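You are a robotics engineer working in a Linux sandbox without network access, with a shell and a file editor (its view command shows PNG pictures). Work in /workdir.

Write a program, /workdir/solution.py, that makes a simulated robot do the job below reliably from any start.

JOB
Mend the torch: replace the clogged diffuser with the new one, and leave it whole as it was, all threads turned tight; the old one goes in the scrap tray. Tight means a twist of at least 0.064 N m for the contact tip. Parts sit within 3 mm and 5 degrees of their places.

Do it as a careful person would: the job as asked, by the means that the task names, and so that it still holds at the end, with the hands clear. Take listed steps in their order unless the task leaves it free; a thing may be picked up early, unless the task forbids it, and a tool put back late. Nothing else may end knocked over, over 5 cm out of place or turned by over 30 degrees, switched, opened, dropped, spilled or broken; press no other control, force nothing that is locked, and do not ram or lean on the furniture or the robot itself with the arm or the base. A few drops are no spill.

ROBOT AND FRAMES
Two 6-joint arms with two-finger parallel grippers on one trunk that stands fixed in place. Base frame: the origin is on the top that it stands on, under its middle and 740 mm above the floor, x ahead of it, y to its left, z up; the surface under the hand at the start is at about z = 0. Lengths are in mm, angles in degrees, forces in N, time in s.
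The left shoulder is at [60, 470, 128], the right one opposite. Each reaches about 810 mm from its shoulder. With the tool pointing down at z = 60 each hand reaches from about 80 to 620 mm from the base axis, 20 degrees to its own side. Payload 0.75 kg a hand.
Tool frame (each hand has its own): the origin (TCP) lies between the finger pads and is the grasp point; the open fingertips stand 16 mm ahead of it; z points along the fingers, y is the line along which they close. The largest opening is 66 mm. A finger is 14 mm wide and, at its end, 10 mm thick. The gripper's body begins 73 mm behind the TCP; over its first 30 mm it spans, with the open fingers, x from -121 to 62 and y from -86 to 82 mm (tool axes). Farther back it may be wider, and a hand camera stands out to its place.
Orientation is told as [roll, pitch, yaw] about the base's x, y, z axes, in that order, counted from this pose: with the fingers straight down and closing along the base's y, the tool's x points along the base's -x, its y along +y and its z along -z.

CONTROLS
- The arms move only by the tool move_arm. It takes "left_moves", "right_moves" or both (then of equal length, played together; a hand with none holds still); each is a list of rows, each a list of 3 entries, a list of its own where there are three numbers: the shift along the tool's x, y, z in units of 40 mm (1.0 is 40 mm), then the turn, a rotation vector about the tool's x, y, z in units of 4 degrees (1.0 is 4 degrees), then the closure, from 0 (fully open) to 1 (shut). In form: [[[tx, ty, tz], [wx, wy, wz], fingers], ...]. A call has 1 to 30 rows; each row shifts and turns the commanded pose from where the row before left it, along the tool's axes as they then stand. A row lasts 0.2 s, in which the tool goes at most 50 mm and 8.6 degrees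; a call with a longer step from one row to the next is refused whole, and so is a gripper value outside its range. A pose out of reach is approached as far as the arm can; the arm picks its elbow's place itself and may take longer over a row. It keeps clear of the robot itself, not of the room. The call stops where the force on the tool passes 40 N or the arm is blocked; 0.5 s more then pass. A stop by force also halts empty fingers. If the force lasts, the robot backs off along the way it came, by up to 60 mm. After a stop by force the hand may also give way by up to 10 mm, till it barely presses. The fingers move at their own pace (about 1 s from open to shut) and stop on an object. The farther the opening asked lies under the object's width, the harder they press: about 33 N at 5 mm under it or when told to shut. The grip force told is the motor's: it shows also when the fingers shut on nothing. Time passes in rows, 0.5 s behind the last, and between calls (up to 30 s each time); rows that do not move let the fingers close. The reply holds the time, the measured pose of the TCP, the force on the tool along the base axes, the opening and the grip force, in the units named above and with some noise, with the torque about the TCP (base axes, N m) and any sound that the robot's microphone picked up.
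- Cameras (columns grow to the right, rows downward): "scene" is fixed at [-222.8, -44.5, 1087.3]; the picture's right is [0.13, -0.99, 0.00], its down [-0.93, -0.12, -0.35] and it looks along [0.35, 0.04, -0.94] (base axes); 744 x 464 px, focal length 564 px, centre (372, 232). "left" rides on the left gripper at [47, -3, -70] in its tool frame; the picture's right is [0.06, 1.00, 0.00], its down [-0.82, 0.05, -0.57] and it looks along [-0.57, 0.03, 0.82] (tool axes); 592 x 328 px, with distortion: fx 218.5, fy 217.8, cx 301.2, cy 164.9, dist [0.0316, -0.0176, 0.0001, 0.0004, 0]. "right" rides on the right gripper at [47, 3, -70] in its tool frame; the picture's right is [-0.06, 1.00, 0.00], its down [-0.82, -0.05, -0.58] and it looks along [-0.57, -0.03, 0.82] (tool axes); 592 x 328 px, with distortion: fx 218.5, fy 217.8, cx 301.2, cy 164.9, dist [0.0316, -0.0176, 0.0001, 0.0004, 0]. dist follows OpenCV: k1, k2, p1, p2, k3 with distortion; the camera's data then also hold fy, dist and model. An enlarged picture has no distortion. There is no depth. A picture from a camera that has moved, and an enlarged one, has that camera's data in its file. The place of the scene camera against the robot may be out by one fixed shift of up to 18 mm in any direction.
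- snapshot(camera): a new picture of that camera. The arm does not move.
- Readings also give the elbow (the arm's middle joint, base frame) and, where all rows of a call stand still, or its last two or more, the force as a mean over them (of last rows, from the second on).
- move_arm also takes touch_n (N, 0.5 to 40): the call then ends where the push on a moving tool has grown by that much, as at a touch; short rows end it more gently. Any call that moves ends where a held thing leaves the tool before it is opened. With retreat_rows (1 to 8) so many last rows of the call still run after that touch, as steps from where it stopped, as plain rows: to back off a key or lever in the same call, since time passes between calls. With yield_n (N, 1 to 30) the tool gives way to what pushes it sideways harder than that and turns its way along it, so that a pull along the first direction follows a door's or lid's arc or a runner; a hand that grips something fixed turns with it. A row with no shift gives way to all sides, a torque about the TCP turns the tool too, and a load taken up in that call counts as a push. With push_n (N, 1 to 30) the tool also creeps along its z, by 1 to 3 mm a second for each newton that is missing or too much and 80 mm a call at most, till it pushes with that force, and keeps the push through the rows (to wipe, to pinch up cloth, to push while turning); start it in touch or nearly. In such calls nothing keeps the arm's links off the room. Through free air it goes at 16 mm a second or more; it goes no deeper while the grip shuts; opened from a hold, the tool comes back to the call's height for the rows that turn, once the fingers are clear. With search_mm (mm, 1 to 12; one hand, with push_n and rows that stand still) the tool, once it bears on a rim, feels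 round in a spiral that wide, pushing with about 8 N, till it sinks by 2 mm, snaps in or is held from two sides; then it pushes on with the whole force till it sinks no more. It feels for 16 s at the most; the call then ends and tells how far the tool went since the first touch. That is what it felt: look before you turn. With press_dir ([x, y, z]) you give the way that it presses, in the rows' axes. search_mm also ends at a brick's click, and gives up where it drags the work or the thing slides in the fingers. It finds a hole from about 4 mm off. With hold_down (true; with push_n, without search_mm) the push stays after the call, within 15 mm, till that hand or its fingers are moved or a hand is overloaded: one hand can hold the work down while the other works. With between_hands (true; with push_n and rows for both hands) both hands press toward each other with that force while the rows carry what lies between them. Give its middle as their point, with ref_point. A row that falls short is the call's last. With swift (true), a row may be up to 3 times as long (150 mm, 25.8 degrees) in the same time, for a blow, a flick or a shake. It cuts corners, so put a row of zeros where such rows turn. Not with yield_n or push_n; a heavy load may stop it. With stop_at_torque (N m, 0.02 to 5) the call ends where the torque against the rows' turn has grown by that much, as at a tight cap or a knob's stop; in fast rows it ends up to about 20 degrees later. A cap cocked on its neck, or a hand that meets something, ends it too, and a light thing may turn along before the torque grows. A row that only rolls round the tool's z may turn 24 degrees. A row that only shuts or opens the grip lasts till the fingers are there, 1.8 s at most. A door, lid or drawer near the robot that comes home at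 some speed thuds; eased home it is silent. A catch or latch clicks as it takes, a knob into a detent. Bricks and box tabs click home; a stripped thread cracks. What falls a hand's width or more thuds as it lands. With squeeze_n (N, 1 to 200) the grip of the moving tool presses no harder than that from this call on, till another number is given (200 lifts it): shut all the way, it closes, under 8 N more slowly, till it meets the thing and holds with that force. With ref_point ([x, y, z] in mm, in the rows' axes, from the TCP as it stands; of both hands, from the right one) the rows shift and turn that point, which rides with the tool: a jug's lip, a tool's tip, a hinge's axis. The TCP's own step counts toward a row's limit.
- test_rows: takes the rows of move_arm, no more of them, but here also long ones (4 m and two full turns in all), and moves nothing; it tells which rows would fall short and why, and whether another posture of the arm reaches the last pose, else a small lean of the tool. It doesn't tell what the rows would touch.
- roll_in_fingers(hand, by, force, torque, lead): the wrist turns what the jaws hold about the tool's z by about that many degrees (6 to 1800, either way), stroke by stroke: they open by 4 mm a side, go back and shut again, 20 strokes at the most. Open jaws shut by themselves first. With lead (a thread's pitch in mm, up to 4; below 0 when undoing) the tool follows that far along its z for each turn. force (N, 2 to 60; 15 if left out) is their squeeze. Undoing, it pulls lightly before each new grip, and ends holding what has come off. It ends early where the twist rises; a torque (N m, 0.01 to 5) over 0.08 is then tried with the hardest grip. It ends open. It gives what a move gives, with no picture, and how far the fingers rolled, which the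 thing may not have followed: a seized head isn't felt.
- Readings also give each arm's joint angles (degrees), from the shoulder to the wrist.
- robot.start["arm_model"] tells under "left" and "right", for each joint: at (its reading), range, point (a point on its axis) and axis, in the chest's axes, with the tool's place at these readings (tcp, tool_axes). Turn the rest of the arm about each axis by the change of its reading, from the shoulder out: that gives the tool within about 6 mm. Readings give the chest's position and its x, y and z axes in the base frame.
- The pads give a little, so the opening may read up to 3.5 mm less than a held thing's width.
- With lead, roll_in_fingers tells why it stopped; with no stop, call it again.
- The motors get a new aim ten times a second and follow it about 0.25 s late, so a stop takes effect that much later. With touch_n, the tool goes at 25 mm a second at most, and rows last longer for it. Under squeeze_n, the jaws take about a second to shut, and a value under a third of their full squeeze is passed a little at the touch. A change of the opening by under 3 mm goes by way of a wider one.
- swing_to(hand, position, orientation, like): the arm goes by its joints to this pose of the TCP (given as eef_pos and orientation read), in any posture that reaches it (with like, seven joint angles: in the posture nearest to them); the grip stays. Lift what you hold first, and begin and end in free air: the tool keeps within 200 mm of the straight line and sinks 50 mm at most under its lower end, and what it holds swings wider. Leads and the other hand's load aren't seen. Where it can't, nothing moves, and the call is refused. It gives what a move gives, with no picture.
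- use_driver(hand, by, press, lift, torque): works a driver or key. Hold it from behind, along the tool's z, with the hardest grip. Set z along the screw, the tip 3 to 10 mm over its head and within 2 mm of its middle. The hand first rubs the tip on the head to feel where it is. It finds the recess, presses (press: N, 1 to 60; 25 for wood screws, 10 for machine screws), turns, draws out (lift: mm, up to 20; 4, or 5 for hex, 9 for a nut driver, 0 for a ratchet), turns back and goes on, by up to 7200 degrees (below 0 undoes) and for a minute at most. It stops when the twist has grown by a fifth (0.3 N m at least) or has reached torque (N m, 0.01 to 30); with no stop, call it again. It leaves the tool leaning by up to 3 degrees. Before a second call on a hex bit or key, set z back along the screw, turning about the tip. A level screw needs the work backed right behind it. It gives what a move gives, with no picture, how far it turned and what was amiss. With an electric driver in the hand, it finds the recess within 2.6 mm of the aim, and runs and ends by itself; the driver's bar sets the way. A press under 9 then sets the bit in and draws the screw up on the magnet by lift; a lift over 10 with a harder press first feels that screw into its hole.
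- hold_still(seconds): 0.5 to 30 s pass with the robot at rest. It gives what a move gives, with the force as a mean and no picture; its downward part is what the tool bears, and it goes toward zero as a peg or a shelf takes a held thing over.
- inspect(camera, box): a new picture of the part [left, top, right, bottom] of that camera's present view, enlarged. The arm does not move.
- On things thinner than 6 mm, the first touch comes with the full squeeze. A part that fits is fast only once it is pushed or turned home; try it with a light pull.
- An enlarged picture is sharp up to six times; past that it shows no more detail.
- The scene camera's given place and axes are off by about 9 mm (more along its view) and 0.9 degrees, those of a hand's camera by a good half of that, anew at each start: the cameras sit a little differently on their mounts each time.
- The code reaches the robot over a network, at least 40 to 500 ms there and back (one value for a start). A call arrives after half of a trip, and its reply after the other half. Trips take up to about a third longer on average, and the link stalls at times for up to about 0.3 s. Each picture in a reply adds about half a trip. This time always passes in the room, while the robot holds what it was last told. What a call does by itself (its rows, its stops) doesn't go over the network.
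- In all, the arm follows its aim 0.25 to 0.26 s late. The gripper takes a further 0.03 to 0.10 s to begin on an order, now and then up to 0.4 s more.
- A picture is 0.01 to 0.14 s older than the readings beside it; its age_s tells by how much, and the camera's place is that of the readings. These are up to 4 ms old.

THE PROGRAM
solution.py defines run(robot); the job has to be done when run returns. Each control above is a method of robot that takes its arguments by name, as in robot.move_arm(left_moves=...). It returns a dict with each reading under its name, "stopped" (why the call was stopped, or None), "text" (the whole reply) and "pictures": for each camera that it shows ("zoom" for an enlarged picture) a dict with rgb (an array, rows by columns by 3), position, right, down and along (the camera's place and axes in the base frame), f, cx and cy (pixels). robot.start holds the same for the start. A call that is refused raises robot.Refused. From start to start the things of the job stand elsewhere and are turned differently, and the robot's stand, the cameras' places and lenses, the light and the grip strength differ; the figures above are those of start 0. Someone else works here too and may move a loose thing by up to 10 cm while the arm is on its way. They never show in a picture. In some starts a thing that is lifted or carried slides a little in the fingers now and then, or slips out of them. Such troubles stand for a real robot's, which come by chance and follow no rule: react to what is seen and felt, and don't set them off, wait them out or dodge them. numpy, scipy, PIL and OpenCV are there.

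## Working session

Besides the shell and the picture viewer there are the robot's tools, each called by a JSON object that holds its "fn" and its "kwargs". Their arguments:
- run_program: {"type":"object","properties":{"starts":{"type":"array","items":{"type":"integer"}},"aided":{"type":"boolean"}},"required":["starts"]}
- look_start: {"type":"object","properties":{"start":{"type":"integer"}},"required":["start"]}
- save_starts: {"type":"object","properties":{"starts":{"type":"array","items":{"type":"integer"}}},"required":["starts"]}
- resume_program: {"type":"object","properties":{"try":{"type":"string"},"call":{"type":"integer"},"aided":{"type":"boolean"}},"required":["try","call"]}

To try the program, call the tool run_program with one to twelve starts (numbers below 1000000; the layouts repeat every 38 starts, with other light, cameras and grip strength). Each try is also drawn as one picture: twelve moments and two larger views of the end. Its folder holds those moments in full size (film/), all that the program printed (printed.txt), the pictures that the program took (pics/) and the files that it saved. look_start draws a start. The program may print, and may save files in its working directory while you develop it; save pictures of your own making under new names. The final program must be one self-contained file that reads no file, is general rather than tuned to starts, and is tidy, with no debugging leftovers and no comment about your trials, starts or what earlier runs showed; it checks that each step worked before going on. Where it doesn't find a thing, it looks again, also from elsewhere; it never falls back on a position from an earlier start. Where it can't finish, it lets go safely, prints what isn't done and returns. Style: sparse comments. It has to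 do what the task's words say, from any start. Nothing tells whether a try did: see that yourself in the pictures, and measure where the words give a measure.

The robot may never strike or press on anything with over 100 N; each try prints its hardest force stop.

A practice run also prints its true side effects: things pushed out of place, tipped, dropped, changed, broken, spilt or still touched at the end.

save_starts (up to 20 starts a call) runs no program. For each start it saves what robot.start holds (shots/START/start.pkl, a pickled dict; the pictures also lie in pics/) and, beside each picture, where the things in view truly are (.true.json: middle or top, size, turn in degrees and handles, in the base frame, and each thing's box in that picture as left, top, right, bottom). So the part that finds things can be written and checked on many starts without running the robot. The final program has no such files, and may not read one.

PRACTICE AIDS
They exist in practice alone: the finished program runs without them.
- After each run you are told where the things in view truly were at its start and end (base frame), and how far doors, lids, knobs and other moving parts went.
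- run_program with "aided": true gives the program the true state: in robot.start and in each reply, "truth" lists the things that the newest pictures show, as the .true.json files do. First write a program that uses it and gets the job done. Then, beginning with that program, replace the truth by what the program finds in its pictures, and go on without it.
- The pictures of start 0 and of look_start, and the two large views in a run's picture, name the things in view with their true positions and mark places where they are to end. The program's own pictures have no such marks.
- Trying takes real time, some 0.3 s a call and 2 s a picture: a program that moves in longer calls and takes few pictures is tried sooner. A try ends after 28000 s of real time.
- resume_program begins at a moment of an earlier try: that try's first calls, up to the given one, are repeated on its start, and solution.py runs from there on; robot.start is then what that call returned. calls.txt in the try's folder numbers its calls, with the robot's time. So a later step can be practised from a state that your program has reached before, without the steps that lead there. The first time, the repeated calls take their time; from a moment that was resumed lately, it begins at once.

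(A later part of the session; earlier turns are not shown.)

```bash
cd /workdir; ls; ls dev; wc -l src/*.py
```

```text
__pycache__
data
dev
pics
runs
shots
solution.py
src
start0
tmp
ba.py
brief.sh
build.sh
cal2.pkl
cal2.py
calib.py
close16.pkl
dbg.py
ds.py
e0.py
e1.py
e2.py
e3.py
e4.py
e5.py
e6.py
e7.py
ed.py
eng.py
err1.py
fing.pkl
fing.py
fing2.py
geo.py
k.py
kin.py
last.py
layouts.pkl
lib0.py
log.py
offline.py
out.sh
runexp.py
show.py
sol.py
sol027.py
st.pkl
sv.py
t1.py
t10.py
t11.py
t2.py
t3.py
t4.py
t5.py
t6.py
t7.py
t8.py
t9.py
tr.sh
util.py
v.sh
v1.py
  145 src/a_geometry.py
  221 src/b_vision.py
  115 src/c_models.py
  297 src/d_hand.py
  165 src/e_room.py
   97 src/f_search.py
  198 src/g_bench.py
   97 src/h_plan.py
  366 src/i_job.py
 1701 total
```

```bash
cd /workdir; cat src/a_geometry.py src/b_vision.py src/c_models.py
```

```text
"""Replace the clogged gas diffuser of a welding torch with two arms."""
import math
import re
from collections import namedtuple
from itertools import chain, product

import cv2
import numpy as np
from scipy.ndimage import gaussian_filter1d
from scipy.sparse.csgraph import dijkstra
from scipy.spatial.transform import Rotation

X, Y, Z = np.eye(3)
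DEG = math.pi / 180
DOWN = np.diag([-1.0, 1.0, -1.0])
inv = np.linalg.inv
norm = np.linalg.norm


class Failed(Exception):
    pass


class OutOfReach(Failed):
    pass


class Lost(Failed):
    """A part is not where it was thought to be, in the fingers or on the table."""

    def __init__(self, part, hand=None):
        super().__init__(f"the {part.name} was lost")
        self.part, self.hand = part, hand


# ---------------------------------------------------------------- geometry

def unit(v):
    return v / np.maximum(norm(v, axis=-1, keepdims=True), 1e-12)


def turn(vector):
    return cv2.Rodrigues(np.array(vector, float))[0]


def rotvec(R):
    return Rotation.from_matrix(R).as_rotvec()


def frame(R=np.eye(3), p=(0, 0, 0)):
    T = np.eye(4)
    T[:3, :3], T[:3, 3] = R, p
    return T


def twist(d):
    return frame(turn(d[3:]), d[:3])


def untwist(T):
    return np.r_[T[:3, 3], rotvec(T[:3, :3])]


def apply(T, P):
    return np.asarray(P, float) @ T[:3, :3].T + T[:3, 3]


def shifted(T, d):
    return frame(T[:3, :3], T[:3, 3] + d)


def backed(T, distance):
    return shifted(T, -distance * T[:3, 2])


def between(A, B, t):
    return frame(A[:3, :3] @ turn(t * rotvec(A[:3, :3].T @ B[:3, :3])), A[:3, 3] + t * (B[:3, 3] - A[:3, 3]))


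def angle_between(A, B):
    return math.acos(min(max(((A[:3, :3] * B[:3, :3]).sum() - 1) / 2, -1), 1))


def gap(A, B):
    """How far a hand travels between two poses, with its turn counted at the gripper's rim."""
    return math.dist(A[:3, 3], B[:3, 3]) + 120 * angle_between(A, B)


def onto(a, b):
    """The least rotation that takes direction a to direction b."""
    c = np.cross(a, b)
    return turn(unit(c) * math.atan2(norm(c), np.dot(a, b)))


def pointing_down(p, yaw, lean=0.0):
    return frame(turn(yaw * Z) @ turn(-lean * Y) @ DOWN, p)


def heading(T):
    return math.atan2(-T[0, 1], T[1, 1])


def wrap(a):
    return (a + math.pi) % (2 * math.pi) - math.pi


def spread(mm, degrees):
    return np.r_[np.broadcast_to(mm, 3), np.broadcast_to(degrees, 3) * DEG]


# ---------------------------------------------------------------- arm kinematics

SIDES = {"left": -1, "right": 1}
UPPER_ARM, CRANK, FOREARM, WRIST = math.hypot(59.55, 300), math.atan2(59.55, 300), 300.0, 199.7
LOWEST = np.array([-170, -98, 14, -80, 12, -172]) * DEG
HIGHEST = np.array([170, 68, 165, 80, 125, 172]) * DEG


def shoulder(side):
    return np.array([60.0, -470.0 * side, 128.0])


def elbow(side, q):
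    out, up = UPPER_ARM * math.sin(q[1] + CRANK), UPPER_ARM * math.cos(q[1] + CRANK)
    return shoulder(side) + [out * math.cos(q[0]), out * side * math.sin(q[0]), up]


def forward(side, q):
    fore = turn(side * q[0] * Z) @ turn((q[1] + q[2]) * Y)
    R = fore @ turn(side * q[3] * Z) @ turn(q[4] * Y) @ turn(side * q[5] * Z)
    return frame(R, elbow(side, q) + FOREARM * fore[:, 2] + WRIST * R[:, 2])


def inverse(side, T):
    w = T[:3, 3] - WRIST * T[:3, 2] - shoulder(side)
    span = np.clip(norm(w), 50, UPPER_ARM + FOREARM - 1e-3)
    slope = math.atan2(math.hypot(w[0], w[1]), w[2])
    upper = slope - math.acos((UPPER_ARM ** 2 + span ** 2 - FOREARM ** 2) / (2 * UPPER_ARM * span))
    fore = slope + math.acos((FOREARM ** 2 + span ** 2 - UPPER_ARM ** 2) / (2 * FOREARM * span))
    waist = math.atan2(w[1], w[0])
    M = (turn(waist * Z) @ turn(fore * Y)).T @ T[:3, :3]
    return np.array([side * waist, upper - CRANK, fore - upper + CRANK, side * math.atan2(M[1, 2], M[0, 2]),
                     math.acos(np.clip(M[2, 2], -1, 1)), side * math.atan2(M[2, 1], -M[2, 0])])


# ---------------------------------------------------------------- fitting shapes to pictures

class View:
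    """A picture without distortion; T is the camera's pose as the robot tells it."""

    def __init__(self, pic):
        rgb, self.f = np.ascontiguousarray(pic["rgb"]), float(pic["f"])
        self.c = np.array([pic["cx"], pic["cy"]], float) - 0.5
        self.size = np.array(rgb.shape[1::-1])
        if pic.get("dist") is not None:
            K = np.array([[self.f, 0, self.c[0]], [0, pic.get("fy", self.f), self.c[1]], [0, 0, 1]])
            square = K.copy()
            square[1, 1] = self.f
            maps = cv2.initUndistortRectifyMap(K, np.asarray(pic["dist"], float), None, square, rgb.shape[1::-1], cv2.CV_32FC1)
            rgb = cv2.remap(rgb, *maps, cv2.INTER_CUBIC, borderMode=cv2.BORDER_REPLICATE)
        self.img = rgb.astype(np.float32)
        axes = np.column_stack([pic["right"], pic["down"], pic["along"]])
        self.T = frame(Rotation.from_matrix(axes).as_matrix(), pic["position"])
        self.covered = np.zeros(rgb.shape[:2], np.uint8)
        self.maps, self.reading = {}, None

    def pixels(self, Pc):
        return self.c + self.f * Pc[..., :2] / np.maximum(Pc[..., 2:], 1.0)

    def ray(self, uv):
        return unit(np.r_[(np.asarray(uv) - self.c) / self.f, 1])

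    def point_at(self, uv, height):
        ray = self.T[:3, :3] @ self.ray(uv)
        return self.T[:3, 3] + ray * (height - self.T[2, 3]) / min(ray[2], -0.05)

    def project(self, P):
        return self.pixels(apply(inv(self.T), P))

    def colour(self, name):
        r, g, b = (self.img + 1).transpose(2, 0, 1)
        low, high = self.img.min(2), self.img.max(2)
        mask = {"green": lambda: (g > 1.14 * r) & (g > 1.08 * b) & (g > 30),
                "white": lambda: (low > 105) & (low > 0.72 * high) & (g < 1.1 * r),
                "red": lambda: (r > 1.8 * g) & (r > 110) & (g < 1.7 * b),
                "blue": lambda: (b > 1.35 * g) & (b > 2 * r) & (b > 100),
                "wood": lambda: (r > 1.07 * g) & (r < 1.45 * g) & (g > 1.2 * b) & (g < 1.75 * b) & (r > 120),
                "copper": lambda: (r > 1.4 * g) & (g > 1.35 * b) & (r > 80),
                "brown": lambda: (r > g) & (g > b) & (high < 90),
                "black": lambda: high < 45}[name]()
        return mask & (self.covered == 0)

    def shows(self, uv, margin=2):
        inside = ((uv > margin) & (uv < self.size - 1 - margin)).all(-1)
        i = np.clip(np.rint(uv), 0, self.size - 1).astype(int)
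        return inside & (self.covered[i[..., 1], i[..., 0]] == 0)

    def sample(self, uv):
        uv = uv.astype(np.float32)
        return cv2.remap(self.img, uv[..., 0], uv[..., 1], cv2.INTER_LINEAR, borderMode=cv2.BORDER_REPLICATE)

    def cover(self, Pc, margin=3):
        hull = cv2.convexHull(np.clip(self.pixels(Pc), -20000, 20000).astype(np.int32))
        cv2.fillConvexPoly(self.covered, hull, 1)
        cv2.polylines(self.covered, [hull], True, 1, 2 * margin)

    def edge_maps(self, step):
        """For 12 directions, how clearly an edge of that direction shows at each pixel, shrunk by step."""
        if step not in self.maps:
            small = cv2.resize(np.sqrt(self.img + 4), None, fx=1 / step, fy=1 / step, interpolation=cv2.INTER_AREA)
            small = cv2.GaussianBlur(small, (0, 0), 0.7)
            gx, gy = cv2.Sobel(small, -1, 1, 0) / 8, cv2.Sobel(small, -1, 0, 1) / 8
            xx, xy, yy = (gx * gx).sum(2), (gx * gy).sum(2), (gy * gy).sum(2)
            covered = cv2.resize(self.covered, small.shape[1::-1], interpolation=cv2.INTER_NEAREST) > 0
            self.maps[step] = []
            for a in np.arange(12) * math.pi / 12:
                c, s = math.cos(a), math.sin(a)
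                across = np.sqrt(np.maximum(c * c * xx + 2 * c * s * xy + s * s * yy, 0))
                along = np.sqrt(np.maximum(xx + yy - across ** 2, 0))
                m = cv2.GaussianBlur(np.maximum(across - 1.5 * along, 0) / (across + 0.35), (0, 0), 0.8)
                m[covered] = 0.15
                self.maps[step].append(m)
        return self.maps[step]


def ring(centre, axis, r, n):
    u = unit(np.cross(axis, Y if abs(axis[1]) < 0.9 else X))
    t = (np.arange(n)[:, None] + 0.5) * 2 * math.pi / n
    out = np.cos(t) * u + np.sin(t) * np.cross(axis, u)
    return np.asarray(centre) + r * out, np.cross(axis, out)


class Shape:
    """Edges to look for, and the round solids that may hide them."""

    def __init__(self):
        self.edges, self.solids = [], []

    def line(self, a, b, n):
        a, b = np.array(a, float), np.array(b, float)
        t = (np.arange(n)[:, None] + 1) / (n + 1)
        self.edges.append((a + t * (b - a), np.tile(unit(b - a), (n, 1))))

    def rectangle(self, x0, x1, y0, y1, z, counts):
        corners = [(x0, y0, z), (x1, y0, z), (x1, y1, z), (x0, y1, z)]
        for a, b, n in zip(corners, corners[1:] + corners[:1], counts * 2):
            self.line(a, b, n)

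    def circle(self, centre, r, n, axis=Z):
        self.edges.append(ring(centre, axis, r, n))

    def cone(self, s0, s1, r0, r1, n=0, origin=(0, 0, 0), axis=Z):
        self.solids.append((np.array(origin, float) + s0 * axis, axis, s1 - s0, r0, r1, n))

    def outline(self, eye):
        edges = list(self.edges)
        for o, a, length, r0, r1, n in self.solids:
            h = (eye - o) @ a
            out = eye - o - h * a
            c = (r0 + (r1 - r0) * h / length) / max(norm(out), 1e-6)
            if n and abs(c) < 0.8:
                t = (np.arange(n)[:, None] + 1) / (n + 1)
                for sign in (1, -1):
                    w = c * unit(out) + sign * math.sqrt(1 - c * c) * np.cross(a, unit(out))
                    along = length * a + (r1 - r0) * w
                    edges.append((o + r0 * w + t * along, np.tile(sign * unit(along), (n, 1))))
        return np.vstack([e[0] for e in edges]), np.vstack([e[1] for e in edges])

    def hides(self, P, eye):
        D = eye - P
        hidden = np.zeros(len(P), bool)
        for o, a, length, r0, r1, _ in self.solids:
            h, dh = (P - o) @ a, D @ a
            dh = np.where(np.abs(dh) < 1e-6, 1e-6, dh)
            ta, tb = (0.2 - h) / dh, (length - 0.2 - h) / dh
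            lo, hi = np.maximum(np.minimum(ta, tb), 0), np.minimum(np.maximum(ta, tb), 1)
            p, d = P - o - h[:, None] * a, D - dh[:, None] * a
            k = (r1 - r0) / length
            r, dr = r0 - 0.2 + k * h, k * dh
            A, B, C = (d * d).sum(1) - dr * dr, (p * d).sum(1) - r * dr, (p * p).sum(1) - r * r
            for t in (lo, hi, np.clip(-B / np.where(np.abs(A) < 1e-9, 1e-9, A), lo, hi)):
                hidden |= (hi > lo) & (A * t * t + 2 * B * t + C < 0)
        return hidden

    def hull(self):
        return np.vstack([ring(o + s * a, a, r, 16)[0] for o, a, length, r0, r1, _ in self.solids
                          for s, r in ((0, r0), (length, r1))])

    def project(self, view, T):
        """The edge points that face the camera: index, place in the camera's frame, pixel and normal."""
        eye = inv(T)[:3, 3]
        P, D = self.outline(eye)
        Pc = apply(T, P)
        index = np.flatnonzero(~self.hides(P, eye) & (Pc[:, 2] > 10))
        Pc = Pc[index]
        uv = view.pixels(Pc)
        tangent = unit(view.pixels(Pc + 0.1 * D[index] @ T[:3, :3].T) - uv)
        return index, Pc, uv, tangent[:, ::-1] * [1, -1]


def edges_across(view, uv, normal, reach):
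    """Offsets and strengths of the colour edges that cross each normal."""
    d = np.arange(-reach - 2, reach + 3, dtype=float)
    tangent = normal[:, ::-1] * [1, -1]
    base = uv[:, None] + d[None, :, None] * normal[:, None]
    strips = [np.sqrt(view.sample(base + k * tangent[:, None]) + 4) for k in (-2, -1, 0, 1, 2)]
    g = norm(gaussian_filter1d(sum(strips) / 5, 0.7, axis=1, order=1), axis=2)
    sideways = norm(strips[4] + strips[3] - strips[1] - strips[0], axis=2)[:, 2:-2] / 6
    before, here, after = g[:, 1:-3], g[:, 2:-2], g[:, 3:-1]
    fine = 0.5 * (before - after) / np.minimum(before - 2 * here + after, -1e-6)
    real = (here > before) & (here >= after) & (here > 0.12) & (sideways < 0.6 * here)
    return d[2:-2] + np.clip(fine, -0.5, 0.5), np.where(real, here / (here + 0.6), 0)


class Fit:
    """A shape's pose T in a camera's frame, drawn to the picture's edges and held near a guess."""

    def __init__(self, view, shape, T, doubt, widths=(6, 4, 2.5, 1.5, 1, 0.8), guess=None):
        guess = T if guess is None else guess
        prior = np.diag(1 / doubt ** 2) if doubt.ndim == 1 else inv(doubt)
        self.T, self.match, self.count = T, 0.0, 0
        for w in widths:
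            index, Pc, uv, n = shape.project(view, self.T)
            seen = view.shows(uv)
            if seen.sum() < 12:
                self.match = 0.0
                return
            index, Pc, uv, n = index[seen], Pc[seen], uv[seen], n[seen]
            offset, strength = edges_across(view, uv, n, int(3 * w + 2))
            slope = np.c_[n, -(n * Pc[:, :2]).sum(1) / Pc[:, 2]] * (view.f / Pc[:, 2:]) @ self.T[:3, :3]
            J = np.c_[slope, np.cross(apply(inv(self.T), Pc), slope)]
            strayed, step, rows = untwist(inv(guess) @ self.T), np.zeros(6), np.arange(len(uv))
            for _ in range(5):
                score = strength * np.exp(-0.5 * ((offset - (J @ step)[:, None]) / w) ** 2)
                best = score.argmax(1)
                target, top = offset[rows, best], score[rows, best]
                weight = top * top / (score.sum(1) + 0.1) / (w * w)
                self.information = J.T @ (J * weight[:, None])
                step = np.linalg.solve(self.information + prior, J.T @ (weight * target) - prior @ strayed)
            self.T = self.T @ twist(step)
            self.match, self.count = float((top > 0.1).mean()), len(uv)
        self.index, self.found, self.normal, self.weight = index, uv + target[:, None] * n, n, weight


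def slide(view, shape, poses, reach, step, keep=3):
    """Try each pose at every shift in the picture; gives the best few as (score, pose)."""
    maps, r = view.edge_maps(step), int(math.ceil(reach / step))
    padded = [np.pad(m, 2 * r + 1, constant_values=0.15) for m in maps]
    results = []
    for T in poses:
        _, _, uv, n = shape.project(view, T)
        at = np.rint((uv + 0.5) / step - 0.5).astype(int) + r + 1
        near = ((at >= 0) & (at + 2 * r < padded[0].shape[::-1])).all(1)
        if near.sum() < 12:
            continue
        bins = np.rint(np.arctan2(n[:, 1], n[:, 0]) * 12 / math.pi).astype(int) % 12
        votes = np.zeros((2 * r + 1, 2 * r + 1), np.float32)
        for (x, y), k in zip(at[near], bins[near]):
            votes += padded[k][y:y + 2 * r + 1, x:x + 2 * r + 1]
        y, x = np.unravel_index(votes.argmax(), votes.shape)
        centre = uv[near].mean(0)
        swing = onto(view.ray(centre), view.ray(centre + step * np.array([x - r, y - r])))
        results.append(((votes[y, x] + 0.15 * (~near).sum()) / len(uv), frame(swing) @ T))
    return sorted(results, key=lambda e: -e[0])[:keep]


# ---------------------------------------------------------------- the things, in mm

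POST_TOP, PITCH, THREAD = 166.7, 1.0, 4.0
# Heights of a part's foot on the torch: at its seat, and at the mouth where it comes free.
# Heights over its foot of the grasp from above and of a slanting one; the fingers' opening round it.
Part = namedtuple("Part", "name length width seat mouth grip slant_grip opening")
NOZZLE = Part("nozzle", 76.0, 26.0, 125.0, 199.0, 45.0, 45.0, 46.0)
TIP = Part("contact tip", 40.0, 12.0, 159.0, POST_TOP, 29.0, 18.0, 24.0)
OLD = Part("clogged diffuser", 22.0, 18.0, 145.0, POST_TOP, 21.0, 13.0, 38.0)
NEW = OLD._replace(name="new diffuser")
TRAY, BLOCK, LEAFLET = np.array([[130.0, 100, 30], [60, 40, 16], [420, 193, 265]])
KNEE, HANDLE = 98.3 * Z, turn(24.1 * DEG * Y) @ X


def part_shape(part, foot=0.0, shape=None):
    s, o = shape or Shape(), foot * Z
    top = o + part.length * Z
    if part is NOZZLE:
        s.cone(0, 60, 13, 13, 16, o)
        s.cone(60, 76, 13, 10.35, 5, o)
        circles = [(o, 13, 30), (o + 60 * Z, 13, 16), (top, 10.35, 32), (top, 8.45, 32)]
    elif part is TIP:
        s.cone(0, 8, 2.8, 2.8, 4, o)
        s.cone(8, 22.2, 6, 6, 0, o)
        s.cone(22.2, 30, 6, 6, 5, o)
        s.cone(30, 40, 6, 3.7, 6, o)
        circles = [(top, 3.7, 24)]
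    else:
        s.cone(0.5, 21.5, 9, 9, 10, o)
        circles = [(o + 0.5 * Z, 9, 30), (top - 0.5 * Z, 9, 24), (top, 8.55, 24), (top, 6.1, 16), (top - Z, 5.1, 20)]
    for circle in circles:
        s.circle(*circle)
    return s


def loose_shape(part):
    """In the fingers or on the table, the tip's hexagon has its flats toward y."""
    s = part_shape(part)
    if part is TIP:
        corners = 7 * np.array([[math.cos(a), math.sin(a), 0] for a in np.arange(7) * 60 * DEG])
        for a, b in zip(corners, corners[1:]):
            s.line(a + 8 * Z, b + 8 * Z, 6)
            s.line(a + 22.2 * Z, b + 22.2 * Z, 6)
            s.line(a + 8 * Z, a + 22.2 * Z, 6)
    return s


def upright(place):
    return place[2, 2] > 0.7


def middle(part, place):
    return apply(place, part.length / 2 * Z)


def resting(part, p, toward=None):
    """A part's place with its middle over the point p of the ground: standing, or lying with its foot toward that bearing."""
    if toward is None:
        return frame(p=p)
    return frame(turn((toward - 90 * DEG) * Z) @ turn(90 * DEG * X), p + part.width / 2 * Z) @ frame(p=-part.length / 2 * Z)


def foot_bearing(place):
    return None if upright(place) else math.atan2(-place[1, 2], -place[0, 2])


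def torch_shape(fitted):
    """The torch on its plate: the origin is under the post and x runs toward the handle."""
    s = Shape()
    s.rectangle(-29, 148.3, -43.8, 43.8, 8, (30, 15))
    s.rectangle(9.85, 80, 24.7, 41.1, 8.3, (16, 5))
    for x in (-14.9, 134.7):
        for y in (-31.9, 31.9):
            s.circle((x, y, 9), 7.7, 14)
            s.cone(9, 14, 5.5, 5.5, 0, (x, y, 0))
    for start, end, r, n in ((8, 42, 8.9, 6), (42, 58, 15, 0), (58, 84, 18.6, 8), (84, 112, 24.7, 8), (112, 147, 18.6, 8)):
        s.cone(start, end, r, r, n, KNEE, HANDLE)
    for along in (84, 112):
        s.circle(KNEE + along * HANDLE, 24.7, 30, HANDLE)
    s.cone(8, 50, 20, 20, 0, (90, 0, 0))
    s.cone(92, 117.3, 9, 9)
    s.cone(117.3, 125, 12.85, 12.85, 3)
    s.circle(117.3 * Z, 12.85, 30)
    if NOZZLE in fitted:
        return part_shape(NOZZLE, NOZZLE.seat, s)
    s.cone(125, 143.5, 9.65, 9.65, 8)
    s.circle(125 * Z, 9.65, 24)
    if OLD in fitted or NEW in fitted:
        part_shape(NEW, NEW.seat, s)
    else:
        s.circle(145 * Z, 8.4, 24)
        s.cone(145, POST_TOP, 4.63, 4.63, 8)
    if TIP in fitted:
        return part_shape(TIP, TIP.seat, s)
    s.circle(POST_TOP * Z, 4.63, 24)
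    s.circle(POST_TOP * Z, 3.3, 20)
    return s


def finger_lines(opening, sign):
    """A finger's outline as the hand's camera sees it: near edge, end and far edge, in the tool's frame."""
    corners = np.array([[13.6, 14.7, -14.9], [7.5, 1.6, 15.1], [7.5, 0, 15.1], [-2.3, 0, 15.1], [-16.9, 4.05, -24.9]])
    return (corners + [0, opening / 2, 0]) * [1, sign, 1]


def fingers_shape(opening):
    s = Shape()
    for sign in (1, -1):
        a, b, c, d, e = finger_lines(opening, sign)
        s.line(b, a, 14)
        s.line(c, d, 6)
        s.line(d, e, 14)
    return s
```

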